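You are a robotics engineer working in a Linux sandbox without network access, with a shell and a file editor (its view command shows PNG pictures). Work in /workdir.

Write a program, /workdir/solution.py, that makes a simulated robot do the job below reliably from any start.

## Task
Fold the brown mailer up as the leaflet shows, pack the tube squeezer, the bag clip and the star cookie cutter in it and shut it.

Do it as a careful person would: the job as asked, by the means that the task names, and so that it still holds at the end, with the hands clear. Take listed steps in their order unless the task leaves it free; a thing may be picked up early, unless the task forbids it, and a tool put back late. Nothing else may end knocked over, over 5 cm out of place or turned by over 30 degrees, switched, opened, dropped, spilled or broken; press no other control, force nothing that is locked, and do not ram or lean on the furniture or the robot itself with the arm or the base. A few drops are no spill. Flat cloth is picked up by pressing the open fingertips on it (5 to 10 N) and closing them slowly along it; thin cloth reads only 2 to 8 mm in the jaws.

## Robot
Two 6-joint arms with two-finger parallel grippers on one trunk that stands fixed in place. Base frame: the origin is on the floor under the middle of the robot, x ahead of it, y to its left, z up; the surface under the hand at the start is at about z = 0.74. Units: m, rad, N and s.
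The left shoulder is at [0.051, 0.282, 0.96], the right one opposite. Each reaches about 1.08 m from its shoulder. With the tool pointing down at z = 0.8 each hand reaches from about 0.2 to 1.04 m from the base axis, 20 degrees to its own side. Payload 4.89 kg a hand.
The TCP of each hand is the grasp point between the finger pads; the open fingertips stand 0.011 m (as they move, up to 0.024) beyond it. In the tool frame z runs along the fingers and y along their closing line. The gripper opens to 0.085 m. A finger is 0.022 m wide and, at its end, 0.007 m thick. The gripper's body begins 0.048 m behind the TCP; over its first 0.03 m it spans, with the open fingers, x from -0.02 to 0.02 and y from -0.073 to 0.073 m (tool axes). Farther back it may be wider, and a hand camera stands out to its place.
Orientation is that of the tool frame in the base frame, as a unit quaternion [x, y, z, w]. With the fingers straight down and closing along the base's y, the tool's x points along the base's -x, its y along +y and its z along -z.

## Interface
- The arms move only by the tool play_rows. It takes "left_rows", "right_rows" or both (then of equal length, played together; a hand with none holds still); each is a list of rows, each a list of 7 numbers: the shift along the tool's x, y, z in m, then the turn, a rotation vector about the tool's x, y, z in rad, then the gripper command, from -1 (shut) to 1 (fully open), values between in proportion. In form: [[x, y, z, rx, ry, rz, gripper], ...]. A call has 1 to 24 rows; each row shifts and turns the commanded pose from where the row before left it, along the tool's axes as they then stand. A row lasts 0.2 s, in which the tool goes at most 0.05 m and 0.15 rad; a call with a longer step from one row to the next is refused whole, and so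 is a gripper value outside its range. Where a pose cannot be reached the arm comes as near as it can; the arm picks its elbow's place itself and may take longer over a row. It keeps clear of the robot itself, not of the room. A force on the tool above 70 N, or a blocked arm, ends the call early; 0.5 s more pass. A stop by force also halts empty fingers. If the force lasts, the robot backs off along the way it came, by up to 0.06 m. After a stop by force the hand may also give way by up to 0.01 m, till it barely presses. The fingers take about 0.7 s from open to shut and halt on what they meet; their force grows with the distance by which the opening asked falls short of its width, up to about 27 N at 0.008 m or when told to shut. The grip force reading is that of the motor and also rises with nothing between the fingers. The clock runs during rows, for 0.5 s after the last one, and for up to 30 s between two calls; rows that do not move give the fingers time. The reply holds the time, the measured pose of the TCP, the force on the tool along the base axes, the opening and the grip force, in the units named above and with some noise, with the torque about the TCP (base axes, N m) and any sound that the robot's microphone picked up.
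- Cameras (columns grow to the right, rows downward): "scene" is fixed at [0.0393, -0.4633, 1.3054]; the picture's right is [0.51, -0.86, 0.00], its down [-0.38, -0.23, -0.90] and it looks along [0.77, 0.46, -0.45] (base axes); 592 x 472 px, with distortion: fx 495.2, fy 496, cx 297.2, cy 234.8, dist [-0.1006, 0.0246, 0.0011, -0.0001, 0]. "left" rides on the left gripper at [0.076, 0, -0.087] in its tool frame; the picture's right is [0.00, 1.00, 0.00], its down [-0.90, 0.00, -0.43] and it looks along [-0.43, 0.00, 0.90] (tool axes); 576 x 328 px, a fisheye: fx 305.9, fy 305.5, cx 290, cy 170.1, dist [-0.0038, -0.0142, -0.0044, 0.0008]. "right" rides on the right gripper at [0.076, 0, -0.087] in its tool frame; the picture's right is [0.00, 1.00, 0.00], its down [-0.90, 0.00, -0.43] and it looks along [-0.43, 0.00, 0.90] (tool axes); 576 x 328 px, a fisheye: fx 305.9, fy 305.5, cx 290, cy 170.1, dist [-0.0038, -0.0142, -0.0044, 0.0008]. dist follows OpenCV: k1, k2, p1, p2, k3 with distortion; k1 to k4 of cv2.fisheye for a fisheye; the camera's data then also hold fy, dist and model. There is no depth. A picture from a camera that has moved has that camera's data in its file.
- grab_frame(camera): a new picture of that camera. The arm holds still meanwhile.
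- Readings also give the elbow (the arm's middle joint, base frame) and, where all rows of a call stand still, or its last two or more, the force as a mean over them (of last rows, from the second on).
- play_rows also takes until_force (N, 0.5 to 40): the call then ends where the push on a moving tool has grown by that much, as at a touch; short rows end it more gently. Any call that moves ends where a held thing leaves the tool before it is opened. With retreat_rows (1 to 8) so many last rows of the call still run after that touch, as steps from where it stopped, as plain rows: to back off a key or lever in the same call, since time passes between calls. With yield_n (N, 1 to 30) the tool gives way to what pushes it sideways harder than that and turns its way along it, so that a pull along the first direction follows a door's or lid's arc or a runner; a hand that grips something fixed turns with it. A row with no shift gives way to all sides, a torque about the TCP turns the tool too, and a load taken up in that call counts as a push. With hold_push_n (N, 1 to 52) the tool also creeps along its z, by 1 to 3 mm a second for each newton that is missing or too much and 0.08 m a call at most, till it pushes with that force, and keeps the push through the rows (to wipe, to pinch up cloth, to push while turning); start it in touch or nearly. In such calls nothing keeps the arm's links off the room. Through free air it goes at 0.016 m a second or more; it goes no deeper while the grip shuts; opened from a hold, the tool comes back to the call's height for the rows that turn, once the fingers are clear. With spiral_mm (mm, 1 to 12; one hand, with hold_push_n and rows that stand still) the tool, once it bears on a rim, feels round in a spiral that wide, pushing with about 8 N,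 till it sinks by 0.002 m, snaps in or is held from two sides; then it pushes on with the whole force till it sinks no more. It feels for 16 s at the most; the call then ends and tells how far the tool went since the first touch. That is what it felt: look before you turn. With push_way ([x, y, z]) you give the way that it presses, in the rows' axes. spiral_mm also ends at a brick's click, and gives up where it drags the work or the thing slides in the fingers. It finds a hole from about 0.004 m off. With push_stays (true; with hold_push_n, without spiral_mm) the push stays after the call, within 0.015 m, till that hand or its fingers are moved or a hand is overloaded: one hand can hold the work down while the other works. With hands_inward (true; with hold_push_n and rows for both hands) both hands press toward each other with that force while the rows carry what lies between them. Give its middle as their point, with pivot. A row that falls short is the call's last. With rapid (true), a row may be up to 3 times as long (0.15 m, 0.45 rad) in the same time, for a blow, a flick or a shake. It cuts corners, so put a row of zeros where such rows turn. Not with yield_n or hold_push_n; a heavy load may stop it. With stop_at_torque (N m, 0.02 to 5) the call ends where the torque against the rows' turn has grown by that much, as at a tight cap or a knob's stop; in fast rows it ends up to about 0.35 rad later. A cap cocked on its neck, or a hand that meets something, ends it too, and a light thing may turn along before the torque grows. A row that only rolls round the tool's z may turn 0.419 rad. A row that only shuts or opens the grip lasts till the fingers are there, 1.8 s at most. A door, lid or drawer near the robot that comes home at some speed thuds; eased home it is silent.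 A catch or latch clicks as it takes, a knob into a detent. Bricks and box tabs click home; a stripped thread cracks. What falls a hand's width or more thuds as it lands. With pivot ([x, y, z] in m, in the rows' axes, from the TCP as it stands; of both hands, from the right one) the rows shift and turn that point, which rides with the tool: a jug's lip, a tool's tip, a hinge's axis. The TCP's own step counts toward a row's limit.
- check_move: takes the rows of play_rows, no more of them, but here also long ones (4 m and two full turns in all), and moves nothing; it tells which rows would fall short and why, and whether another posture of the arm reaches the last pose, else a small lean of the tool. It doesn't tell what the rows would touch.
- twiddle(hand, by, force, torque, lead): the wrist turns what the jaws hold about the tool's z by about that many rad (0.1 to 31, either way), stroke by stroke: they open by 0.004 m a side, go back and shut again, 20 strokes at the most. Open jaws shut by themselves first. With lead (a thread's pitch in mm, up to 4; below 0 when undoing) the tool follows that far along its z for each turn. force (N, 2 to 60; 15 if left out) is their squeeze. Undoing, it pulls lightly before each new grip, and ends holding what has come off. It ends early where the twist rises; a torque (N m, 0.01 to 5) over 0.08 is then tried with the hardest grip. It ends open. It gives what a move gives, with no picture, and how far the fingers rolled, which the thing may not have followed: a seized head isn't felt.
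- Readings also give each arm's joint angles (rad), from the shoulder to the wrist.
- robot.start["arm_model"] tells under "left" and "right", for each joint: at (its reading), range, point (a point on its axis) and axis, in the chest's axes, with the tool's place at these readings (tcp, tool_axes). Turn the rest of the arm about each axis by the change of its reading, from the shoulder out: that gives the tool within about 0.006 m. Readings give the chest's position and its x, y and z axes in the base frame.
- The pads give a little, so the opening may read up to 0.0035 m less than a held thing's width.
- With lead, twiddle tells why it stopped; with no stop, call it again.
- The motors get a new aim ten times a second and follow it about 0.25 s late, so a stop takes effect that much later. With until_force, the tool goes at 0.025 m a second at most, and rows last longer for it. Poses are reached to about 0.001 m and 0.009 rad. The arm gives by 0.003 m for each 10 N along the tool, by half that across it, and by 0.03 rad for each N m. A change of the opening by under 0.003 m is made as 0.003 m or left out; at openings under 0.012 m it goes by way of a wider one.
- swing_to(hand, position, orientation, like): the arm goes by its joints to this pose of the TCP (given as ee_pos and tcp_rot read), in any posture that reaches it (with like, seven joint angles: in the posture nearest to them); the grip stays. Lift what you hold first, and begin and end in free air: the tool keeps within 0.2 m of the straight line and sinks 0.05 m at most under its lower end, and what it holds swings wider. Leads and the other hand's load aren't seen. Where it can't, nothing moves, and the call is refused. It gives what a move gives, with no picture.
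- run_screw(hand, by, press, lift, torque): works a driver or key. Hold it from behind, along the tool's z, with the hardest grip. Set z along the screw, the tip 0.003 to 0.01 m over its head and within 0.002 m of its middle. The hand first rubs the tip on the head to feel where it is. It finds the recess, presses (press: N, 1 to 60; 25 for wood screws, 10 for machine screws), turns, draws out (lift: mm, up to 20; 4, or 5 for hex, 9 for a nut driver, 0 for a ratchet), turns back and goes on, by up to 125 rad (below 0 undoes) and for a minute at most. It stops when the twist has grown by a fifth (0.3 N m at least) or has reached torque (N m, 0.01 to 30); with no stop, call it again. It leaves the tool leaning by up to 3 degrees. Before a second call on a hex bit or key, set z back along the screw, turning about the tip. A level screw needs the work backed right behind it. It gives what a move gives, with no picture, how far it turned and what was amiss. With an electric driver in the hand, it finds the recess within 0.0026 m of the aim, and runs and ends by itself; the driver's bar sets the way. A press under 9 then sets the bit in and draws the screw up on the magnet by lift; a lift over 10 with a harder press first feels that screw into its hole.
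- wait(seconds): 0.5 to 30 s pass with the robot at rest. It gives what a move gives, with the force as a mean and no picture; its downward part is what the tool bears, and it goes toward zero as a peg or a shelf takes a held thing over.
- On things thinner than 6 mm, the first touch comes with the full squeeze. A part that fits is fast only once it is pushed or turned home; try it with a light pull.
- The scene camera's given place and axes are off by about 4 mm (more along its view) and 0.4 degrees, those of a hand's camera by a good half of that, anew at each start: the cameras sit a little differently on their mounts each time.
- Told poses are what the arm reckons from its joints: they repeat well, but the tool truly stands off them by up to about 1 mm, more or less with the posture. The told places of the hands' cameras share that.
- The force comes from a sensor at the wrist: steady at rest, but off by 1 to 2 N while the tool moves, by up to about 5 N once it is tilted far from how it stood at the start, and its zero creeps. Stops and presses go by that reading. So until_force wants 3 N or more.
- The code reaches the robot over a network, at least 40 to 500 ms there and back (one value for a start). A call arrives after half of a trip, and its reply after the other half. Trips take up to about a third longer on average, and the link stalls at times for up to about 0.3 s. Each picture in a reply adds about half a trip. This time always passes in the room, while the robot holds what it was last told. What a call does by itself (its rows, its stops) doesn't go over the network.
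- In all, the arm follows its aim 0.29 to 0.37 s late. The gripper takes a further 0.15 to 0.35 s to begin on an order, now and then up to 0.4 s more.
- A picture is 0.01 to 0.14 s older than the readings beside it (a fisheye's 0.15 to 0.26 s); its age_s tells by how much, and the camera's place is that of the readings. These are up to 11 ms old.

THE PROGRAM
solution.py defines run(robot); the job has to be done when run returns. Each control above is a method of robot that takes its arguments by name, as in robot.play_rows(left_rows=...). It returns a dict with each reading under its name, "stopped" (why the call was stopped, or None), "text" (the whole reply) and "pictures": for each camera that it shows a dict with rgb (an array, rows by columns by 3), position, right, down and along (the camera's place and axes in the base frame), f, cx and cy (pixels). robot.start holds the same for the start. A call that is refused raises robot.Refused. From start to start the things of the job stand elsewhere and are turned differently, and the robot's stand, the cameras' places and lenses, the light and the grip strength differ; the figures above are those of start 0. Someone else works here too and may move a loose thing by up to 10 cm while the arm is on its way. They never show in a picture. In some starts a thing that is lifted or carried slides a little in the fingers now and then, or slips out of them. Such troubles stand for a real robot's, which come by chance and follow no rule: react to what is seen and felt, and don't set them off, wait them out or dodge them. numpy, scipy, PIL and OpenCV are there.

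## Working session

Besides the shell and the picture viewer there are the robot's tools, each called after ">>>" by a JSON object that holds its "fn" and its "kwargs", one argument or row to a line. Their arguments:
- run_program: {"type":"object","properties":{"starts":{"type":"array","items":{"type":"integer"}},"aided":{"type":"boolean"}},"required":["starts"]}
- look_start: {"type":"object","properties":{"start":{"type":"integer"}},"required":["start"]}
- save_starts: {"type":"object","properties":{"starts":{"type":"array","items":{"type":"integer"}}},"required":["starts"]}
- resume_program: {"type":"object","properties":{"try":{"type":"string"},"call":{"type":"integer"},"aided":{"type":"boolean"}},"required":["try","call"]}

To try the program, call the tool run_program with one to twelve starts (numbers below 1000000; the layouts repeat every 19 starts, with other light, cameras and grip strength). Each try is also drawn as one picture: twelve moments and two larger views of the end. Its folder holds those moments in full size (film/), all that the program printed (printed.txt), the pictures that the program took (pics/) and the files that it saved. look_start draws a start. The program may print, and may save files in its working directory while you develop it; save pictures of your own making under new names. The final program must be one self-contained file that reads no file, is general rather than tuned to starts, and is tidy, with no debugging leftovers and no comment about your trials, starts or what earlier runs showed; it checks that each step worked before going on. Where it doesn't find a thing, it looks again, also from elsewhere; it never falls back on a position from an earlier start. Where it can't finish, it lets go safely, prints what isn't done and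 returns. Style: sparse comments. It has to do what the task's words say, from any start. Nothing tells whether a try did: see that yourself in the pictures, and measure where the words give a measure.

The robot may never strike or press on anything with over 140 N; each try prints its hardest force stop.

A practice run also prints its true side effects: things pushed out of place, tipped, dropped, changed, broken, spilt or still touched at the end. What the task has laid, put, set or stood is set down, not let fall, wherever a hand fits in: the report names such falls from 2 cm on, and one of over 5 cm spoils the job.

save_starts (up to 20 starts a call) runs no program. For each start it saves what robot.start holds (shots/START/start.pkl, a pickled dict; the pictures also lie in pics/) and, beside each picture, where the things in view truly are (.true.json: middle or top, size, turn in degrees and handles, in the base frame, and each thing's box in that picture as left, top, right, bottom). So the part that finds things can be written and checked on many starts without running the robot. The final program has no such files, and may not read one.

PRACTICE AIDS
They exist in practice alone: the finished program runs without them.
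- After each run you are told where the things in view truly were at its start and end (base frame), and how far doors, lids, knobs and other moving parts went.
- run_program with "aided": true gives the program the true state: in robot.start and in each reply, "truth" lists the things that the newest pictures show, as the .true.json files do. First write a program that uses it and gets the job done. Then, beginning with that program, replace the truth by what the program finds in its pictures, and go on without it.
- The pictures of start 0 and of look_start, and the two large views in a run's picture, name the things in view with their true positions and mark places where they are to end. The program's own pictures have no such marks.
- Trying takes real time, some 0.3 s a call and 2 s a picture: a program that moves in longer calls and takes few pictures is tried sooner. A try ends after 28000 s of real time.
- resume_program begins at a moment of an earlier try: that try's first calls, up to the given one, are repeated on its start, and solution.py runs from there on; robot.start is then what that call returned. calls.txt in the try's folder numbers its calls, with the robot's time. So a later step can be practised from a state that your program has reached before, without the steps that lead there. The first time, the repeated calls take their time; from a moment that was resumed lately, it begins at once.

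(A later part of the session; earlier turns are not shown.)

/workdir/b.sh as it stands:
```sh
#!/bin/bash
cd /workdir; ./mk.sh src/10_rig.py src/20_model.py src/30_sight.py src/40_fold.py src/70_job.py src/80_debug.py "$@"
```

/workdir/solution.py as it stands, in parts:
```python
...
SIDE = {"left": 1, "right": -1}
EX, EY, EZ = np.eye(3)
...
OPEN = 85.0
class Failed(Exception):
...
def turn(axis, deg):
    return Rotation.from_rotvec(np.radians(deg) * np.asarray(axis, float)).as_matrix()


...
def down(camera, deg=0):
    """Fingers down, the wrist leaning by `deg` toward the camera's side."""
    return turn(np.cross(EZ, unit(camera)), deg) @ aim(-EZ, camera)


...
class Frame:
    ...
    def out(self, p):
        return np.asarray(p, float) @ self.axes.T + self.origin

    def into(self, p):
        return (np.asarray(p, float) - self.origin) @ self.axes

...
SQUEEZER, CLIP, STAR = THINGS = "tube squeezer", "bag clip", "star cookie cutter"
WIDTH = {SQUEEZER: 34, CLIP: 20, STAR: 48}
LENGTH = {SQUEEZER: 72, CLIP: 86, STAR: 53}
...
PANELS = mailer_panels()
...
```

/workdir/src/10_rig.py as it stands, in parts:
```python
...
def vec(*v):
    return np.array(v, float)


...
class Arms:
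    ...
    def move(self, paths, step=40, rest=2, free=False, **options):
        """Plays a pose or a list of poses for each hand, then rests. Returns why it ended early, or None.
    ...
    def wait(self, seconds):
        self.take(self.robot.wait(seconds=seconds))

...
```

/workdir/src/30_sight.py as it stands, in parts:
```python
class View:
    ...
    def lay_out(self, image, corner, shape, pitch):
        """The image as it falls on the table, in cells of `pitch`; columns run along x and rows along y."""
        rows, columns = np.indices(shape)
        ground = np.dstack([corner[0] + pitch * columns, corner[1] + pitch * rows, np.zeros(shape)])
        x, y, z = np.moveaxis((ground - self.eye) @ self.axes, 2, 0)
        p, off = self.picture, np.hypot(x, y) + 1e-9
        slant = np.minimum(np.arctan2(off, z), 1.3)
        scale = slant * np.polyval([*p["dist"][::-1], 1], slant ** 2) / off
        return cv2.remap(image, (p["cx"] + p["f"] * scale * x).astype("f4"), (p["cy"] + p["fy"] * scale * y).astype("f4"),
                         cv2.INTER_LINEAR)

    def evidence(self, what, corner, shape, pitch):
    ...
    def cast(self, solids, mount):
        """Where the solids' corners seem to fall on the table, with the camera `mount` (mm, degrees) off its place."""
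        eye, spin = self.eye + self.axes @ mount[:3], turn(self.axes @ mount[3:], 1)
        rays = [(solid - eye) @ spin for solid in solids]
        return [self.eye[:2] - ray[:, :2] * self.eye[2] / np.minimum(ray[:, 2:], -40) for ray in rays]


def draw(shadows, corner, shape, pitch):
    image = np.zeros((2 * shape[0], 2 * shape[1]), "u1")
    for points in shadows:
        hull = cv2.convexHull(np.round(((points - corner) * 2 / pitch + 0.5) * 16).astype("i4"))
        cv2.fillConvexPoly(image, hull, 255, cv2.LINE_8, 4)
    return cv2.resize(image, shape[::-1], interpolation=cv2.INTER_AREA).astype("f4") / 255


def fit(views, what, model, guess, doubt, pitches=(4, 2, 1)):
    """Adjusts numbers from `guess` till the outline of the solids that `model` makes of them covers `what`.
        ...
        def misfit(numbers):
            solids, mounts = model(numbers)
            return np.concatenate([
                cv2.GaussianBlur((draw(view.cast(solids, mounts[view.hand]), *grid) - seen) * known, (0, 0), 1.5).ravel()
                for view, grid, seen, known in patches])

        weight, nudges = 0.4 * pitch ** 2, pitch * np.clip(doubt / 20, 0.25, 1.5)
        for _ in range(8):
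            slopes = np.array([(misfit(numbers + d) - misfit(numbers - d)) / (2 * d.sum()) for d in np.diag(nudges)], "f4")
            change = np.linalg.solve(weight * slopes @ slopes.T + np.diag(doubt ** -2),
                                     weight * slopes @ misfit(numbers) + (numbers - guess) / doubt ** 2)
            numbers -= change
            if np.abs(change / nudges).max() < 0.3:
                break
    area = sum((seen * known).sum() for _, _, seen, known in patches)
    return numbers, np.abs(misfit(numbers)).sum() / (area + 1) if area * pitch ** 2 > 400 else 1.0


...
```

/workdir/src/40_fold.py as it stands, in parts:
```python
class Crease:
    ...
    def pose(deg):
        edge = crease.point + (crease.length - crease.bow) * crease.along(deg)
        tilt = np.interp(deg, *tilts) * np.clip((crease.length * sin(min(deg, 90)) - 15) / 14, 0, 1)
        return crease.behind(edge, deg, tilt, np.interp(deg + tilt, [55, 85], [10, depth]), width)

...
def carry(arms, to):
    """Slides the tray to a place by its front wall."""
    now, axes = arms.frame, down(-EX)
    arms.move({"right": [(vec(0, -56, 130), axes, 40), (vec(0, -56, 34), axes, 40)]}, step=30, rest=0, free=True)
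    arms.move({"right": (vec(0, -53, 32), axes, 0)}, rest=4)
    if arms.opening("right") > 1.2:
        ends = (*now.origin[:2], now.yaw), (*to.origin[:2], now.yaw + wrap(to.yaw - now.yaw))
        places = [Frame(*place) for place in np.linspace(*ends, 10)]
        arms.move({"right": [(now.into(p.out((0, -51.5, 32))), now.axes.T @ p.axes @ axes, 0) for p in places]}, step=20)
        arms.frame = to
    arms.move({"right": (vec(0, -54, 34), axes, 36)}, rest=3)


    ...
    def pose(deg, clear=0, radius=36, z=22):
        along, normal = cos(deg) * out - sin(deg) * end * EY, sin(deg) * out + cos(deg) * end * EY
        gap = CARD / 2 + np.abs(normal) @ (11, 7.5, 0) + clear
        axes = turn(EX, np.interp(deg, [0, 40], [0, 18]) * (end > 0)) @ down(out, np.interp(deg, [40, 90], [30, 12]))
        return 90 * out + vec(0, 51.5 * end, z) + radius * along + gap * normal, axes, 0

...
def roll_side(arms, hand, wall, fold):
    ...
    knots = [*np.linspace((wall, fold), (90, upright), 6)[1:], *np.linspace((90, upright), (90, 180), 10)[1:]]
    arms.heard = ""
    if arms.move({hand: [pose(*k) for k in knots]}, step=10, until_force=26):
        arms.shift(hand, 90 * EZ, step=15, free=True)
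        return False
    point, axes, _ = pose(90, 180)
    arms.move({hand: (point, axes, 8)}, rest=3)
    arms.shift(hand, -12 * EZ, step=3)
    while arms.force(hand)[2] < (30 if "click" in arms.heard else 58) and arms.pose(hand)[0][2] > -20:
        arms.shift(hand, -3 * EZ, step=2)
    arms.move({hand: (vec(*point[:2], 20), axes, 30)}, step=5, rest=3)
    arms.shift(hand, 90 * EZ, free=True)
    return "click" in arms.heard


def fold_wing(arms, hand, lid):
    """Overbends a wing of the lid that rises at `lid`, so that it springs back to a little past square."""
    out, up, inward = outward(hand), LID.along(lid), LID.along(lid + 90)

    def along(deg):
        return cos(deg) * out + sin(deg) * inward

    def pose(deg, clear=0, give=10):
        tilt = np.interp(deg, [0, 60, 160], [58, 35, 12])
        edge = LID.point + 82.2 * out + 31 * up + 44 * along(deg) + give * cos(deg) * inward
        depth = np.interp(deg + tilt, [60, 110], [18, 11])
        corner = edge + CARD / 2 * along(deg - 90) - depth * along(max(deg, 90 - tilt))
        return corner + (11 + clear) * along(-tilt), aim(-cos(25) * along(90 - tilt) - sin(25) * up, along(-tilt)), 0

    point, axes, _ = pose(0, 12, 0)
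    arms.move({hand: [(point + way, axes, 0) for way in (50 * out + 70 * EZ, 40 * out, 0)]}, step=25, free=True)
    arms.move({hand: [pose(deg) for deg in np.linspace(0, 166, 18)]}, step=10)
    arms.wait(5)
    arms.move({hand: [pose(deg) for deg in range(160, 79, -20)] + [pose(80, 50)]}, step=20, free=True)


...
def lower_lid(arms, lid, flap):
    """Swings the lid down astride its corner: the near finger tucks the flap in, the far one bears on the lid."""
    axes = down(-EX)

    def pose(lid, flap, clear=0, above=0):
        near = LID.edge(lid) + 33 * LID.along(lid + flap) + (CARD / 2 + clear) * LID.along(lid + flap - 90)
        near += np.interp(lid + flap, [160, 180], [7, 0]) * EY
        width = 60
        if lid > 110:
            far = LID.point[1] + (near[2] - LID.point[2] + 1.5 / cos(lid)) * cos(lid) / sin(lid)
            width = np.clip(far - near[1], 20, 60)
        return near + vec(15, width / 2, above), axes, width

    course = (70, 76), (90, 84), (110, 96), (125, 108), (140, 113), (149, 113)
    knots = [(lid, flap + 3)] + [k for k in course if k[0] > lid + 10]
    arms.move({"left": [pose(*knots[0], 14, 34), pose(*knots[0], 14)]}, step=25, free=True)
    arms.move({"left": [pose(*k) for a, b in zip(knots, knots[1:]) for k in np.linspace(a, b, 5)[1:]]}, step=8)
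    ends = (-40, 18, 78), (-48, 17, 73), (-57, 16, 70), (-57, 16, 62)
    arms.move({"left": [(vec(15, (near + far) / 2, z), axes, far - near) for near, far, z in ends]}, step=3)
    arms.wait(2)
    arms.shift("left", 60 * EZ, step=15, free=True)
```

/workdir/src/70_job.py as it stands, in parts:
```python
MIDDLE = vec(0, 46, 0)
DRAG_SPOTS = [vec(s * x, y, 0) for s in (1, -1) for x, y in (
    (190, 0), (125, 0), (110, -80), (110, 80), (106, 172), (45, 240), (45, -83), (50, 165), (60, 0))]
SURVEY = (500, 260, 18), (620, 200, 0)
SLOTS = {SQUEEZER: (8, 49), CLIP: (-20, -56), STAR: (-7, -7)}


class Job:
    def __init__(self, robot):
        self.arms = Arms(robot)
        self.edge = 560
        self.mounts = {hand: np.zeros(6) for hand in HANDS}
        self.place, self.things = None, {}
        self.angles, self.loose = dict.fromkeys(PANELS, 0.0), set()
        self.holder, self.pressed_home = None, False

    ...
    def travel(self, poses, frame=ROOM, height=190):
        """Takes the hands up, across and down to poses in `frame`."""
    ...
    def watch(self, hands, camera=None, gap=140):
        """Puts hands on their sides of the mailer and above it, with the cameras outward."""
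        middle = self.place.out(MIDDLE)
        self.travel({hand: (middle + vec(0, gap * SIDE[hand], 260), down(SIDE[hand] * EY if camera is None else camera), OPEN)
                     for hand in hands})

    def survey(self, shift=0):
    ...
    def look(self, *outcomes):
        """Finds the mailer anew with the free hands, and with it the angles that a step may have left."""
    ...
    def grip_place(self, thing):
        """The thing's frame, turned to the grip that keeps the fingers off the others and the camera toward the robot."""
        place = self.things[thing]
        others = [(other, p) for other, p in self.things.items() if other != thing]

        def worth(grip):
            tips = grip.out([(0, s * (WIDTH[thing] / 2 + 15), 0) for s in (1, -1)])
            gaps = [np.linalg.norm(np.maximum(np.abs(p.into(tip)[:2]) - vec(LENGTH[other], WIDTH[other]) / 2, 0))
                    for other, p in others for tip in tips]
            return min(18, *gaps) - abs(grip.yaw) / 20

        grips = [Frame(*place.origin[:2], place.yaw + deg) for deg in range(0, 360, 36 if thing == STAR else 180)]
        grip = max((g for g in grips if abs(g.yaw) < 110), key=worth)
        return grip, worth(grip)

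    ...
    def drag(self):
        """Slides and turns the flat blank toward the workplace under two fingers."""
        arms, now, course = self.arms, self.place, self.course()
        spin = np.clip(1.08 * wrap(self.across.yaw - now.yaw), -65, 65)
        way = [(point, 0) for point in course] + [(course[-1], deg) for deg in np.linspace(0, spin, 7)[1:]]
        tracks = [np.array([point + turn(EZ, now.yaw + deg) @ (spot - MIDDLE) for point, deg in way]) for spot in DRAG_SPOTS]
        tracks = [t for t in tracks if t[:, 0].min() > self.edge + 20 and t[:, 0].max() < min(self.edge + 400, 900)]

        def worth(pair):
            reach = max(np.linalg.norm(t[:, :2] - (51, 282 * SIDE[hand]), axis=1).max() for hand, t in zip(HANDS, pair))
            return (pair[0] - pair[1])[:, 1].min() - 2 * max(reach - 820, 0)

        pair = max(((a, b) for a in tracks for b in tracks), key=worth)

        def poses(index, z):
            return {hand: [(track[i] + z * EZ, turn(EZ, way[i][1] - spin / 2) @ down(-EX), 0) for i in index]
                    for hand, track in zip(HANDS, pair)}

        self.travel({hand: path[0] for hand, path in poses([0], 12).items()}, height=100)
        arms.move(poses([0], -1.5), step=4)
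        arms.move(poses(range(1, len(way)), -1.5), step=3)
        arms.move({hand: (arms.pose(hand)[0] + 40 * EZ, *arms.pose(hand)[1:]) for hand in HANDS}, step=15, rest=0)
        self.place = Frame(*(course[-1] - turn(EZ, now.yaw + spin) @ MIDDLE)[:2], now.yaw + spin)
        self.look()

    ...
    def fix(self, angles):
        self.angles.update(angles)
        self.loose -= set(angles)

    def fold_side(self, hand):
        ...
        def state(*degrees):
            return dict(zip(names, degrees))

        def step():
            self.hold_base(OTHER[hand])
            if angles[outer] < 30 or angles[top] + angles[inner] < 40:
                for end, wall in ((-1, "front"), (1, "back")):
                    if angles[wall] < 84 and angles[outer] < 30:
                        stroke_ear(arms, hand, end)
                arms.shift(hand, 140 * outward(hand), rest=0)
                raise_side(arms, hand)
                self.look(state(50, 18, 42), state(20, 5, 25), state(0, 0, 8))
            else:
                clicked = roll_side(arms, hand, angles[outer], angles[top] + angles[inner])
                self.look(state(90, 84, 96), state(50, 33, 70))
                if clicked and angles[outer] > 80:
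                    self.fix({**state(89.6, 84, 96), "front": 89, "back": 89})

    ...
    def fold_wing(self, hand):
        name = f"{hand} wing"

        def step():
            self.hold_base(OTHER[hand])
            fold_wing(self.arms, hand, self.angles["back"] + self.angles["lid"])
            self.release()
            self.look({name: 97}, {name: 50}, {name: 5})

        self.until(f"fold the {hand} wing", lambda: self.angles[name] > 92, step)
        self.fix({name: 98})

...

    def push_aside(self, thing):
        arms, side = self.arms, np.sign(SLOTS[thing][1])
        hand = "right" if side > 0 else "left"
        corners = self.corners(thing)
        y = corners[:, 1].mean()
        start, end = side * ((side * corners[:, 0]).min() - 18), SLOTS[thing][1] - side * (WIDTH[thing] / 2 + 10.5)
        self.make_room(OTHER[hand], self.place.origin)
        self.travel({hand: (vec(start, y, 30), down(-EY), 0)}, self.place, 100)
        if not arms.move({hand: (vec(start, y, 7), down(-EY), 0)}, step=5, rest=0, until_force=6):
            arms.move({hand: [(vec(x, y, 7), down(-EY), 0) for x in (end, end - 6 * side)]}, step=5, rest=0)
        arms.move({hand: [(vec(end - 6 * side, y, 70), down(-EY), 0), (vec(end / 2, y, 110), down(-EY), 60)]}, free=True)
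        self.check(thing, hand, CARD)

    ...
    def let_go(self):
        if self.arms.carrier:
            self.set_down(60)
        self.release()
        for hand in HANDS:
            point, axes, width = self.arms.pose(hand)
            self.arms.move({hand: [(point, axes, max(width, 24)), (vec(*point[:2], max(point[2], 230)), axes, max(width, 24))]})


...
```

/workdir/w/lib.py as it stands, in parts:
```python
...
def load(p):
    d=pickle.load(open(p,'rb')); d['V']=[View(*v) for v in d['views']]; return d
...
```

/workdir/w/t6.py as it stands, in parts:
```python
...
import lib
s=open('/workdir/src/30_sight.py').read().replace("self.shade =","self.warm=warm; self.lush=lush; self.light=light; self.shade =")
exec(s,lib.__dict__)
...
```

>>> {"fn": "resume_program", "kwargs": {
  "try": "043_start20",
  "call": 408,
  "aided": true
}}

```text
start 20: the program ran to its end; ended at 1029 s after 14 calls; force stops 0; side effects: post mailer right side is still touched; post mailer right roll is still touched; picture: runs/048_start20/film.png
truly, at the start (base frame, m): brown mailer middle [0.62, -0.101, 0.741], turned 35.0 degrees; tube squeezer middle [0.498, -0.389, 0.748], turned -64.0 degrees; brown mailer inside top [0.617, -0.098, 0.743], turned 35.0 degrees; bag clip middle [0.554, 0.353, 0.748], turned 174.0 degrees; star cookie cutter middle [0.583, 0.205, 0.748], turned -36.0 degrees; brown mailer left front ear middle [0.574, -0.232, 0.741], turned to -0.0 degrees (shut 90.0, open 0.0); brown mailer right lid wing middle [0.611, 0.094, 0.741], turned to 0.0 degrees (shut 90.0, open 0.0); brown mailer tuck flap middle [0.481, 0.097, 0.741], turned to -0.0 degrees (shut 90.0, open 0.0); brown mailer left wall top middle [0.489,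 -0.193, 0.741], turned to -0.0 degrees (shut 90.0, open 0.0); brown mailer left outer wall middle [0.517, -0.173, 0.741], turned to -0.0 degrees (shut 90.0, open 0.0); brown mailer left inner wall middle [0.461, -0.212, 0.741], turned to -0.0 degrees (shut 90.0, open 0.0); brown mailer lid middle [0.525, 0.034, 0.741], turned to -0.0 degrees (shut 90.0, open 0.0); brown mailer front wall middle [0.667, -0.169, 0.741], turned to 0.0 degrees (shut 90.0, open 0.0); brown mailer right back ear middle [0.665, 0.03, 0.741], turned to 0.0 degrees (shut 90.0, open 0.0); brown mailer left back ear middle [0.481, -0.099, 0.741], turned to 0.0 degrees (shut 90.0, open 0.0); brown mailer back wall middle [0.572, -0.033, 0.741], turned to -0.0 degrees (shut 90.0, open 0.0)
truly, at the end (base frame, m): brown mailer middle [0.52, 0.123, 0.741], turned -89.0 degrees; tube squeezer middle [0.524, 0.072, 0.751], turned 0.0 degrees; brown mailer inside top [0.524, 0.124, 0.743], turned -89.0 degrees; bag clip middle [0.523, 0.182, 0.751], turned -177.0 degrees; star cookie cutter middle [0.521, 0.125, 0.751], turned -33.0 degrees; brown mailer right wall top middle [0.522, 0.034, 0.804], turned to 93.5 degrees (shut 90.0, open 0.0); brown mailer right lid wing middle [0.522, 0.045, 0.783], turned to 99.3 degrees (shut 90.0, open 0.0); brown mailer right outer wall middle [0.522, 0.03, 0.773], turned to 90.4 degrees (shut 90.0, open 0.0); brown mailer right inner wall middle [0.522, 0.038, 0.773], turned to 85.8 degrees (shut 90.0, open 0.0); brown mailer lid middle [0.52, 0.123, 0.806], turned to 86.7 degrees (shut 90.0, open 0.0); brown mailer tuck flap middle [0.471, 0.122, 0.78], turned to 92.8 degrees (shut 90.0, open 0.0); brown mailer front wall middle [0.468, 0.122, 0.773], turned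 to 89.3 degrees (shut 90.0, open 0.0); brown mailer back wall middle [0.571, 0.125, 0.773], turned to 91.2 degrees (shut 90.0, open 0.0); brown mailer left wall top middle [0.518, 0.214, 0.805], turned to 83.8 degrees (shut 90.0, open 0.0); brown mailer left lid wing middle [0.518, 0.202, 0.784], turned to 99.7 degrees (shut 90.0, open 0.0); brown mailer left inner wall middle [0.518, 0.21, 0.775], turned to 95.5 degrees (shut 90.0, open 0.0)
truly, parts that move: brown mailer left front ear turns from 90 (shut) to 0 (open) degrees: -0 at the start, -27.9 to 154.5 on the way, 89.4 at the end; brown mailer right lid wing turns from 90 (shut) to 0 (open) degrees: 0 at the start, 0 to 168.7 on the way, 99.3 at the end; brown mailer tuck flap turns from 90 (shut) to 0 (open) degrees: -0 at the start, -0.3 to 115.4 on the way, 92.8 at the end; brown mailer left wall top turns from 90 (shut) to 0 (open) degrees: -0 at the start, -0 to 84.6 on the way, 83.8 at the end; brown mailer left outer wall turns from 90 (shut) to 0 (open) degrees: -0 at the start, -0 to 90.4 on the way, 89.6 at the end; brown mailer left inner wall turns from 90 (shut) to 0 (open) degrees: -0 at the start, -0 to 120.3 on the way, 95.5 at the end; brown mailer lid turns from 90 (shut) to 0 (open) degrees: -0 at the start, -74.9 to 86.7 on the way, 86.7 at the end; brown mailer front wall turns from 90 (shut) to 0 (open) degrees: 0 at the start, 0 to 146.9 on the way, 89.3 at the end
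end 422 1028.8
```

```bash
cd /workdir; cat runs/048_start20/log.txt | cut -c1-200; grep -h 'left wall top turns\|right wall top' -o runs/043_*/printed.txt | head -2; sed -n '/roll_side/p' runs/043_start20/log.txt | cut -c1-200
```

```text
410 996s _go:1352<run l[ 15.9 189.3 153. ] F[0 1 0] w60 hold[ 2 -1 33] front=90 back=90 lid=-44 flap=65 lw=100 rfe=90 rbe=90 rw=99 ro=90 rt=94 ri=86 mailer@520,123,-89 squeezer@524,72,0 clip@523,182,-
412 1007s _go:1353<run l[15.2 -8.3 87.2] F[-1  0 10] w63 lid=50 flap=115
413 1009s _go:1356<run l[15.  -8.3 85.5] F[-1 -2 12] w64 lid=52
-40 19 80 {'lid': 52.1, 'flap': 115.4, 'back': 90.5, 'front': 89.6, 'left wing': 99.7, 'right wing': 99.3}
414 1011s _go:1356<run l[14.8 -8.5 84.7] F[-1 -3 15] w64
-40 18 78 {'lid': 53.3, 'flap': 115.4, 'back': 90.5, 'front': 89.6, 'left wing': 99.7, 'right wing': 99.3}
415 1013s _go:1356<run l[15.  -8.5 83.4] F[-1 -3 16] w63 lid=56
-40 17 76 {'lid': 56.1, 'flap': 115.4, 'back': 90.1, 'front': 89.6, 'left wing': 99.7, 'right wing': 99.3}
416 1015s _go:1356<run l[ 14.9 -10.8  79.7] F[ 0  0 12] w64 lid=61
-43 17 74 {'lid': 61.4, 'flap': 115.4, 'back': 91.0, 'front': 89.6, 'left wing': 99.7, 'right wing': 99.3}
417 1018s _go:1356<run l[ 15.  -11.8  77. ] F[1 1 9] w67 lid=65
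-46 17 73 {'lid': 65.0, 'flap': 113.8, 'back': 91.2, 'front': 89.6, 'left wing': 99.7, 'right wing': 99.3}
418 1020s _go:1356<run l[ 15.3 -14.8  74.6] F[0 1 7] w70 lid=70 flap=104
-50 17 72 {'lid': 69.9, 'flap': 104.0, 'back': 91.2, 'front': 89.4, 'left wing': 99.7, 'right wing': 99.3}
419 1022s _go:1356<run l[ 14.7 -18.8  71. ] F[0 1 5] w74 lid=77 flap=101
-57 16 70 {'lid': 76.6, 'flap': 100.6, 'back': 91.2, 'front': 89.4, 'left wing': 99.7, 'right wing': 99.3}
420 1024s _go:1356<run l[ 14.8 -18.2  65. ] F[0 2 7] w76 lid=87 flap=93
-57 16 62 {'lid': 86.7, 'flap': 92.9, 'back': 91.2, 'front': 89.3, 'left wing': 99.7, 'right wing': 99.3}
422 1029s _go:1359<run l[ 14.9 -19.6 121.9] F[0 0 1] w74 lt=84
232 573s roll_side:603<fold_side l[-160.3   20.2   78.9] F[0 2 1] w52
233 581s roll_side:606<fold_side l[-90.2  20.1  25.1] F[2 1 4] w14 lo=90 lt=58 li=119
234 582s roll_side:610<fold_side l[-89.6  20.   24.8] F[ 3  1 -1] w10
235 586s roll_side:611<fold_side l[-89.9  19.8  15.9] F[2 0 8] w9 lt=66 li=114
236 588s roll_side:613<fold_side l[-89.8  19.9  15.7] F[-1 -2 14] w9
237 589s roll_side:613<fold_side l[-89.6  19.8  15. ] F[ 0  1 22] w9 lt=70 li=110
238 591s roll_side:613<fold_side l[-89.8  19.5  14. ] F[ 0  1 27] w9 lt=75 li=105
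239 593s roll_side:613<fold_side l[-89.8  19.4  13.3] F[-1 -1 33] w10 lt=82 li=98
240 595s roll_side:614<fold_side l[-90.   19.9  20.4] F[ 0  0 -1] w30 back=88 lt=85 li=95
241 598s roll_side:615<fold_side l[-89.3  19.9 110.3] F[ 0  0 -1] w30
280 690s roll_side:603<fold_side r[160.2  19.2  78.9] F[ 2 -1  1] w54
281 696s roll_side:606<fold_side r[89.6 19.9 26.1] F[-1  1  5] w9 rfe=90 rbe=90 ro=90 rt=66 ri=114
282 698s roll_side:610<fold_side r[89.6 19.9 25.9] F[-2  1  3] w9
283 700s roll_side:611<fold_side r[89.6 19.7 16.7] F[-1 -1  9] w9
284 702s roll_side:613<fold_side r[89.8 19.8 15.3] F[-1 -1 13] w10 rt=77 ri=103
285 704s roll_side:613<fold_side r[89.7 19.6 14.3] F[ 0 -1 17] w10 front=89 rt=81 ri=99
286 706s roll_side:613<fold_side r[89.8 19.2 13.7] F[ 0 -1 22] w10 rt=87 ri=93
287 708s roll_side:613<fold_side r[89.6 19.3 12.9] F[ 1 -2 29] w10 rt=93 ri=88
288 709s roll_side:613<fold_side r[89.6 19.3 12.6] F[ 2 -2 34] w10 rt=94 ri=86
289 712s roll_side:614<fold_side r[90.4 20.2 20. ] F[1 0 0] w30
290 714s roll_side:615<fold_side r[ 90.8  19.8 110. ] F[ 1 -1  1] w30
```

```bash
cd /workdir; for r in runs/043_* runs/038_*; do echo "$(basename $r): $(grep -h -A8 'fold_wing:63[0-9]\|fold_wing:[0-9]*<fold_wing' $r/log.txt | grep 'LOOK' | grep -o '[lr]w=[0-9/?-]*' | tr '\n' ' ')"; done | grep -v ': $'; grep -h 'fold_wing' runs/043_start20/log.txt | cut -c1-160
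```

```text
043_start19: rw=97/99 lw=99/100 
043_start20: rw=98/100 lw=98/100 
043_start21: rw=96/99 lw=96/99 
043_start22: rw=97/100 lw=97/100 
043_start23: rw=97/100 lw=97/99 
043_start28: rw=95/99 lw=99/100 
043_start29: rw=97/99 lw=98/99 
043_start30: rw=98/100 lw=97/100 
043_start32: rw=96/99 lw=96/100 
043_start35: rw=97/99 lw=100/100 
043_start36: rw=97/99 lw=100/100 
043_start37: rw=96/99 lw=99/100 
038_start10: rw=96/99 lw=97/100 rw=96/99 lw=97/100 rw=96/99 
038_start11: rw=97/100 lw=99/100 rw=98/100 lw=99/100 rw=98/100 
038_start12: rw=98/100 lw=98/100 rw=97/100 lw=98/100 rw=98/100 
038_start13: rw=98/100 lw=97/99 rw=98/99 lw=97/99 rw=98/99 
038_start14: rw=96/100 lw=98/99 rw=97/100 lw=97/99 rw=97/100 
038_start15: rw=96/99 lw=98/99 rw=96/99 lw=96/99 rw=96/99 
038_start16: rw=95/99 lw=100/100 rw=96/99 lw=99/100 rw=96/99 
038_start5: rw=96/99 lw=99/100 rw=95/98 lw=100/100 rw=95/98 
038_start6: rw=95/100 lw=99/100 rw=96/99 lw=99/100 rw=96/99 
038_start7: rw=99/100 lw=101/100 rw=99/100 lw=99/100 rw=99/100 
038_start8: rw=96/99 lw=96/99 rw=96/99 lw=96/99 rw=96/99 
294 726s fold_wing:634<fold_wing r[123.8  95.1  66.3] F[ 1 -1  0] w0
295 731s fold_wing:635<fold_wing r[61.6 74.1 86.1] F[ 2 -1  3] w0 lid=-57 rw=169
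297 740s fold_wing:637<fold_wing r[142.3  69.6  89.3] F[ 1 -1  1] w0 lid=-45 rw=100
298 742s release:1027<fold_wing l[-30.9  -2.8   7.3] F[0 0 0] w0
299 744s release:1028<fold_wing l[-31.1  -3.1 117.4] F[0 0 1] w0
312 768s fold_wing:634<fold_wing l[-123.6   96.    66.1] F[1 2 1] w0
313 774s fold_wing:635<fold_wing l[-61.3  74.6  86. ] F[-1  0  2] w0 lid=-58 lw=169
315 782s fold_wing:637<fold_wing l[-142.5   70.8   88.8] F[0 1 1] w0 lid=-44 lw=100
316 784s release:1027<fold_wing r[34.8 -3.5  5.6] F[1 1 4] w0 mailer@519,121,-88
317 786s release:1028<fold_wing r[ 34.4  -3.7 114.3] F[0 0 0] w0
```

```bash
cd /workdir; cat w/jumps.py; for n in 015 034 035 038 043; do python3 w/jumps.py $n; done 2>&1 | cut -c1-220; python3 - <<'E'
import pickle,glob
s=set()
for f in sorted(glob.glob('shots/*/start.pkl')):
    d=pickle.load(open(f,'rb')); n=int(f.split('/')[1])
    s.add((n%19, round(d['left_ee_pos'][0],2), round(d['right_ee_pos'][0],2)))
print(sorted(s))
E
grep -h EDGE runs/043*/log.txt runs/038*/log.txt | tr '\n' ' '
```

```text
import re,sys,glob
for f in sorted(sum((glob.glob(f'/workdir/runs/{r}_start*/log.txt') for r in sys.argv[1:]),[])):
    last={}
    for l in open(f):
        for n,x,y,a in re.findall(r'(\w+)@(-?\d+),(-?\d+),(-?\d+)',l):
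            x,y=int(x),int(y); who=l.split()[2]
            if n in last and ((x-last[n][0])**2+(y-last[n][1])**2)**.5>12 and not who.startswith(('bring','push_aside','drag','carry')):
                print(f.split('/')[-2],l.split()[0],l.split()[1],who,n,last[n],(x,y,int(a)))
            last[n]=(x,y,int(a))
035_start0 33 56s grasp:869<park cutter (709, 412, -161) (771, 459, -154)
035_start1 346 742s grasp:869<put_in mailer (521, 120, -90) (523, 145, -90)
035_start1 346 742s grasp:869<put_in squeezer (525, 65, -1) (527, 90, -1)
035_start1 353 752s grasp:869<put_in mailer (525, 149, -91) (527, 174, -91)
035_start1 353 752s grasp:869<put_in squeezer (528, 94, -2) (529, 118, -2)
035_start1 360 764s grasp:869<put_in mailer (529, 177, -92) (531, 202, -92)
035_start1 360 764s grasp:869<put_in squeezer (530, 122, -3) (532, 146, -3)
035_start1 367 775s grasp:869<put_in mailer (533, 204, -93) (535, 228, -93)
035_start1 367 775s grasp:869<put_in squeezer (534, 148, -4) (536, 171, -4)
035_start2 345 729s grasp:869<put_in mailer (487, 119, -90) (488, 146, -90)
035_start2 345 729s grasp:869<put_in squeezer (490, 64, 178) (492, 90, 178)
035_start2 352 741s grasp:869<put_in mailer (490, 149, -91) (493, 177, -92)
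035_start2 352 741s grasp:869<put_in squeezer (493, 93, 177) (496, 120, 177)
035_start2 359 753s grasp:869<put_in mailer (494, 178, -92) (497, 206, -92)
035_start2 359 753s grasp:869<put_in squeezer (496, 120, 177) (499, 148, 177)
035_start2 366 764s grasp:869<put_in mailer (498, 207, -92) (500, 235, -92)
035_start2 366 764s grasp:869<put_in squeezer (499, 148, 177) (501, 175, 177)
035_start3 232 575s roll_side:607<fold_side mailer (612, 117, -92) (605, 91, -95)
035_start3 239 589s roll_side:610<fold_side mailer (603, 88, -97) (600, 60, -96)
035_start9 388 806s grasp:869<put_in mailer (520, 120, -90) (522, 146, -91)
035_start9 388 806s grasp:869<put_in squeezer (524, 64, -1) (526, 90, -2)
035_start9 395 817s grasp:869<put_in mailer (524, 149, -92) (526, 175, -92)
035_start9 395 817s grasp:869<put_in squeezer (527, 92, -3) (529, 118, -3)
035_start9 402 828s grasp:869<put_in mailer (528, 178, -93) (531, 207, -93)
035_start9 402 828s grasp:869<put_in squeezer (529, 118, -3) (532, 146, -4)
035_start9 409 838s grasp:869<put_in mailer (533, 209, -94) (537, 236, -94)
035_start9 409 838s grasp:869<put_in squeezer (533, 148, -5) (536, 176, -5)
038_start10 394 891s grasp:871<put_in mailer (518, 121, -89) (519, 148, -89)
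038_start10 394 891s grasp:871<put_in squeezer (521, 65, -180) (522, 91, -180)
038_start10 394 891s grasp:871<put_in clip (520, 177, 3) (521, 204, 3)
038_start10 394 891s grasp:871<put_in cutter (519, 122, -107) (520, 149, -107)
038_start10 401 904s grasp:871<put_in mailer (520, 151, -90) (521, 178, -89)
038_start10 401 904s grasp:871<put_in squeezer (523, 92, -180) (524, 119, -180)
038_start10 401 904s grasp:871<put_in clip (522, 207, 2) (522, 235, 3)
038_start10 401 904s grasp:871<put_in cutter (521, 152, -107) (522, 179, -107)
038_start10 408 916s grasp:871<put_in mailer (522, 181, -90) (524, 210, -90)
038_start10 408 916s grasp:871<put_in squeezer (524, 121, 179) (526, 149, 179)
038_start10 408 916s grasp:871<put_in clip (524, 238, 2) (525, 266, 2)
038_start10 408 916s grasp:871<put_in cutter (523, 181, -107) (524, 209, -107)
038_start10 415 928s grasp:871<put_in mailer (525, 211, -90) (526, 239, -90)
038_start10 415 928s grasp:871<put_in squeezer (526, 149, 179) (527, 176, 178)
038_start10 415 928s grasp:871<put_in clip (526, 267, 2) (528, 294, 2)
038_start10 415 928s grasp:871<put_in cutter (525, 210, -107) (527, 237, -108)
038_start11 29 62s grasp:875<park cutter (662, 324, -91) (650, 315, -69)
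038_start13 482 1067s travel:706<make_room mailer (614, 120, -91) (615, 148, 129)
038_start14 9 14s grasp:871<park clip (661, 201, 145) (689, 150, 140)
038_start15 9 14s grasp:871<park clip (748, 333, -84) (812, 394, -56)
038_start16 514 1021s travel:706<make_room mailer (566, 123, -91) (563, 151, 134)
038_start6 9 16s grasp:871<park squeezer (569, -184, 91) (571, -248, 91)
038_start6 10 18s grasp:872<park squeezer (571, -248, 91) (571, -266, 91)
043_start21 378 824s grasp:873<put_in cutter (555, 525, -145) (475, 487, -137)
043_start28 390 883s grasp:873<put_in clip (482, 520, 0) (534, 558, -1)
[(0, 0.54, 0.6), (0, 0.54, 0.63), (0, 0.57, 0.67), (0, 0.6, 0.56), (0, 0.6, 0.6), (1, 0.52, 0.63), (1, 0.54, 0.68), (1, 0.58, 0.67), (1, 0.58, 0.69), (1, 0.7, 0.56), (2, 0.59, 0.55), (2, 0.61, 0.59), (2, 0.63, 0.55), (2, 0.64, 0.55), (3, 0.56, 0.53), (3, 0.58, 0.65), (3, 0.61, 0.55), (3, 0.64, 0.61), (3, 0.67, 0.62), (4, 0.55, 0.58), (4, 0.55, 0.68), (4, 0.59, 0.53), (4, 0.6, 0.51), (4, 0.64, 0.66), (5, 0.49, 0.58), (5, 0.5, 0.61), (5, 0.59, 0.54), (5, 0.59, 0.63), (5, 0.72, 0.53), (6, 0.57, 0.55), (6, 0.6, 0.66), (6, 0.64, 0.55), (6, 0.7, 0.55), (7, 0.55, 0.64), (7, 0.58, 0.54), (7, 0.64, 0.54), (7, 0.67, 0.54), (7, 0.67, 0.58), (8, 0.52, 0.58), (8, 0.52, 0.64), (8, 0.53, 0.56), (8, 0.55, 0.59), (8, 0.65, 0.57), (9, 0.53, 0.55), (9, 0.55, 0.7), (9, 0.56, 0.53), (9, 0.6, 0.55), (9, 0.65, 0.63), (10, 0.49, 0.59), (10, 0.51, 0.65), (10, 0.52, 0.6), (10, 0.53, 0.64), (10, 0.55, 0.67), (11, 0.52, 0.58), (11, 0.52, 0.69), (11, 0.57, 0.61), (11, 0.65, 0.61), (11, 0.68, 0.69), (12, 0.51, 0.56), (12, 0.58, 0.53), (12, 0.65, 0.54), (12, 0.65, 0.64), (12, 0.7, 0.58), (13, 0.56, 0.73), (13, 0.57, 0.6), (13, 0.57, 0.65), (13, 0.65, 0.51), (13, 0.67, 0.59), (14, 0.54, 0.62), (14, 0.58, 0.52),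 (14, 0.61, 0.62), (14, 0.66, 0.64), (14, 0.69, 0.68), (15, 0.52, 0.59), (15, 0.55, 0.66), (15, 0.55, 0.7), (15, 0.58, 0.7), (15, 0.64, 0.54), (15, 0.68, 0.51), (16, 0.47, 0.66), (16, 0.51, 0.55), (16, 0.52, 0.55), (16, 0.6, 0.55), (16, 0.61, 0.56), (16, 0.66, 0.64), (17, 0.48, 0.55), (17, 0.55, 0.61), (17, 0.57, 0.6), (17, 0.58, 0.56), (17, 0.59, 0.56), (17, 0.64, 0.56), (18, 0.48, 0.55), (18, 0.5, 0.63), (18, 0.53, 0.56), (18, 0.53, 0.64), (18, 0.59, 0.54), (18, 0.62, 0.56)]
EDGE 558.0 EDGE 410.0 EDGE 360.0 EDGE 508.0 EDGE 460.0 EDGE 406.0 EDGE 410.0 EDGE 558.0 EDGE 508.0 EDGE 458.0 EDGE 410.0 EDGE 510.0 EDGE 408.0 EDGE 560.0 EDGE 410.0 EDGE 510.0 EDGE 356.0 EDGE 458.0 EDGE 458.0 EDGE 508.0 EDGE 358.0 EDGE 510.0 EDGE 360.0 EDGE 358.0 
```

```bash
cd /workdir; cp -r src old/src_047; python3 - <<'E'
import re
def sub(f,a,b,n=1):
    s=open(f).read(); assert s.count(a)==n,(f,a,s.count(a)); open(f,'w').write(s.replace(a,b))
F,J,S='src/40_fold.py','src/70_job.py','src/30_sight.py'
sub(F,'''(125, 108), (140, 113), (149, 113)''','''(125, 108), (140, 111), (149, 110)''')
sub(F,'''    ends = (-40, 18, 78), (-48, 17, 73), (-57, 16, 70), (-57, 16, 62)
    arms.move({"left": [(vec(15, (near + far) / 2, z), axes, far - near) for near, far, z in ends]}, step=3)
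''','''    for near, far, z in (-44, 17, 75), (-50, 17, 72), (-57, 16, 70), (-57, 16, 62):
        arms.move({"left": (vec(15, (near + far) / 2, z), axes, far - near)}, step=3)
''')
sub(F,'(30 if "click" in arms.heard else 58)','(36 if "click" in arms.heard else 58)')
sub(F,'''np.linspace(0, 166, 18)]}, step=10)
    arms.wait(5)
    arms.move({hand: [pose(deg) for deg in range(160, 79, -20)] + [pose(80, 50)]}, step=20, free=True)''',
'''np.linspace(0, 160, 17)]}, step=10)
    arms.wait(5)
    arms.move({hand: [pose(deg) for deg in range(140, 79, -20)] + [pose(80, 50)]}, step=20, free=True)''')
sub(J,'self.look({name: 97}, {name: 50}, {name: 5})','self.look({name: 94}, {name: 50}, {name: 5})')
sub(J,'self.angles[name] > 92, step)\n        self.fix({name: 98})','self.angles[name] > 87, step)\n        self.fix({name: 95})')
sub(J,'self.edge = 560','self.edge = 0')
sub(J,'''self.look(state(90, 84, 96), state(50, 33, 70))''','''self.look(state(90, 90, 90), state(50, 33, 70))''')
sub(J,'''self.fix({**state(89.6, 84, 96), "front": 89, "back": 89})''','''self.fix({**state(90, 90, 90), "front": 89, "back": 89})''')
E
awk 'length>120{print FILENAME": "FNR": "length}' src/[1-7]*.py
```

```text
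src/30_sight.py: 50: 122
src/30_sight.py: 89: 121
src/30_sight.py: 94: 123
src/40_fold.py: 143: 121
src/70_job.py: 40: 126
src/70_job.py: 163: 122
src/70_job.py: 276: 125
src/70_job.py: 482: 121
src/70_job.py: 535: 128
```

```bash
cd /workdir; python3 - <<'E'
def sub(f,a,b,n=1):
    s=open(f).read(); assert s.count(a)==n,(f,a,s.count(a)); open(f,'w').write(s.replace(a,b))
F,J,S='src/40_fold.py','src/70_job.py','src/30_sight.py'
sub(S,'''        return cv2.remap(image, (p["cx"] + p["f"] * scale * x).astype("f4"), (p["cy"] + p["fy"] * scale * y).astype("f4"),
                         cv2.INTER_LINEAR)
''','''        u, v = p["cx"] + p["f"] * scale * x, p["cy"] + p["fy"] * scale * y
        return cv2.remap(image, u.astype("f4"), v.astype("f4"), cv2.INTER_LINEAR)
''')
sub(S,'''            return np.concatenate([
                cv2.GaussianBlur((draw(view.cast(solids, mounts[view.hand]), *grid) - seen) * known, (0, 0), 1.5).ravel()
                for view, grid, seen, known in patches])
''','''            gaps = [(draw(view.cast(solids, mounts[view.hand]), *grid) - seen) * known
                    for view, grid, seen, known in patches]
            return np.concatenate([cv2.GaussianBlur(gap, (0, 0), 1.5).ravel() for gap in gaps])
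''')
sub(S,'''            slopes = np.array([(misfit(numbers + d) - misfit(numbers - d)) / (2 * d.sum()) for d in np.diag(nudges)], "f4")
''','''            slopes = np.float32([(misfit(numbers + d) - misfit(numbers - d)) / (2 * d.sum()) for d in np.diag(nudges)])
''')
sub(F,'''        arms.move({"right": [(now.into(p.out((0, -51.5, 32))), now.axes.T @ p.axes @ axes, 0) for p in places]}, step=20)
''','''        path = [(now.into(place.out((0, -51.5, 32))), now.axes.T @ place.axes @ axes, 0) for place in places]
        arms.move({"right": path}, step=20)
''')
sub(J,'''        self.travel({hand: (middle + vec(0, gap * SIDE[hand], 260), down(SIDE[hand] * EY if camera is None else camera), OPEN)
                     for hand in hands})
''','''        axes = {hand: down(SIDE[hand] * EY if camera is None else camera) for hand in hands}
        self.travel({hand: (middle + vec(0, gap * SIDE[hand], 260), axes[hand], OPEN) for hand in hands})
''')
sub(J,'''            tips = grip.out([(0, s * (WIDTH[thing] / 2 + 15), 0) for s in (1, -1)])
            gaps = [np.linalg.norm(np.maximum(np.abs(p.into(tip)[:2]) - vec(LENGTH[other], WIDTH[other]) / 2, 0))
''','''            tips = grip.out([(0, s * (WIDTH[thing] / 2 + 15), 0) for s in (1, -1)])
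            gaps = [np.linalg.norm(np.maximum(np.abs(p.into(tip)[:2]) - vec(LENGTH[other], WIDTH[other]) / 2, 0))
''')
sub(J,'''"""The thing's frame, turned to the grip that keeps the fingers off the others and the camera toward the robot."""''',
 '''"""The grip on a thing that best keeps the fingers off the others, as a frame, and how good it is."""''')
sub(J,'''        tracks = [np.array([point + turn(EZ, now.yaw + deg) @ (spot - MIDDLE) for point, deg in way]) for spot in DRAG_SPOTS]
        tracks = [t for t in tracks if t[:, 0].min() > self.edge + 20 and t[:, 0].max() < min(self.edge + 400, 900)]
''','''        tracks = np.stack([point + (DRAG_SPOTS - MIDDLE) @ turn(EZ, now.yaw + deg).T for point, deg in way], axis=1)
        tracks = [t for t in tracks if t[:, 0].min() > self.edge + 20 and t[:, 0].max() < min(self.edge + 400, 900)]
        if len(tracks) < 2:
            raise Failed("the blank is out of reach")
''')
sub(J,'''DRAG_SPOTS = [vec(s * x, y, 0) for s in (1, -1) for x, y in (
    (190, 0), (125, 0), (110, -80), (110, 80), (106, 172), (45, 240), (45, -83), (50, 165), (60, 0))]''',
'''DRAG_SPOTS = np.array([(s * x, y, 0) for s in (1, -1) for x, y in (
    (190, 0), (125, 0), (110, -80), (110, 80), (106, 172), (45, 240), (45, -83), (50, 165), (60, 0))])''')
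sub(J,'''        self.travel({hand: (vec(start, y, 30), down(-EY), 0)}, self.place, 100)
        if not arms.move({hand: (vec(start, y, 7), down(-EY), 0)}, step=5, rest=0, until_force=6):
            arms.move({hand: [(vec(x, y, 7), down(-EY), 0) for x in (end, end - 6 * side)]}, step=5, rest=0)
        arms.move({hand: [(vec(end - 6 * side, y, 70), down(-EY), 0), (vec(end / 2, y, 110), down(-EY), 60)]}, free=True)
''','''        self.travel({hand: (vec(start, y, 30), axes, 0)}, self.place, 100)
        if not arms.move({hand: (vec(start, y, 7), axes, 0)}, step=5, rest=0, until_force=6):
            arms.move({hand: [(vec(x, y, 7), axes, 0) for x in (end, end - 6 * side)]}, step=5, rest=0)
        arms.move({hand: [(vec(end - 6 * side, y, 70), axes, 0), (vec(end / 2, y, 110), axes, 60)]}, free=True)
''')
sub(J,'''    def push_aside(self, thing):
        arms, side = self.arms, np.sign(SLOTS[thing][1])
''','''    def push_aside(self, thing):
        """Pushes a thing from the middle of the tray toward a side wall, where the open hand does not fit."""
        arms, axes, side = self.arms, down(-EY), np.sign(SLOTS[thing][1])
''')
sub(J,'''            self.arms.move({hand: [(point, axes, max(width, 24)), (vec(*point[:2], max(point[2], 230)), axes, max(width, 24))]})
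''','''            self.arms.move({hand: [(vec(*point[:2], z), axes, max(width, 24)) for z in (point[2], max(point[2], 230))]})
''')
sub(J,'''SURVEY = (500, 260, 18), (620, 200, 0)
SLOTS = {SQUEEZER: (8, 49), CLIP: (-20, -56), STAR: (-7, -7)}
''','''SURVEY = (500, 260, 18), (620, 200, 0)  # x, y and lean of the hands
SLOTS = {SQUEEZER: (8, 49), CLIP: (-20, -56), STAR: (-7, -7)}  # x in the tray: set down at, pushed to
''')
sub(J,'''        self.place, self.things = None, {}
''','''        self.place, self.things = None, {}
        self.across = self.facing = None  # the two workplaces: for the long walls, and for the rest
''')
sub(J,'''        self.angles, self.loose = dict.fromkeys(PANELS, 0.0), set()
''','''        self.angles = dict.fromkeys(PANELS, 0.0)
        self.loose = set()  # the creases whose angles are measured anew at each look
''')
E
awk 'length>120{print FILENAME": "FNR": "length}' src/[1-7]*.py; ./b.sh; python3 -m pyflakes solution.py 2>/dev/null | head
```

```text
built
```

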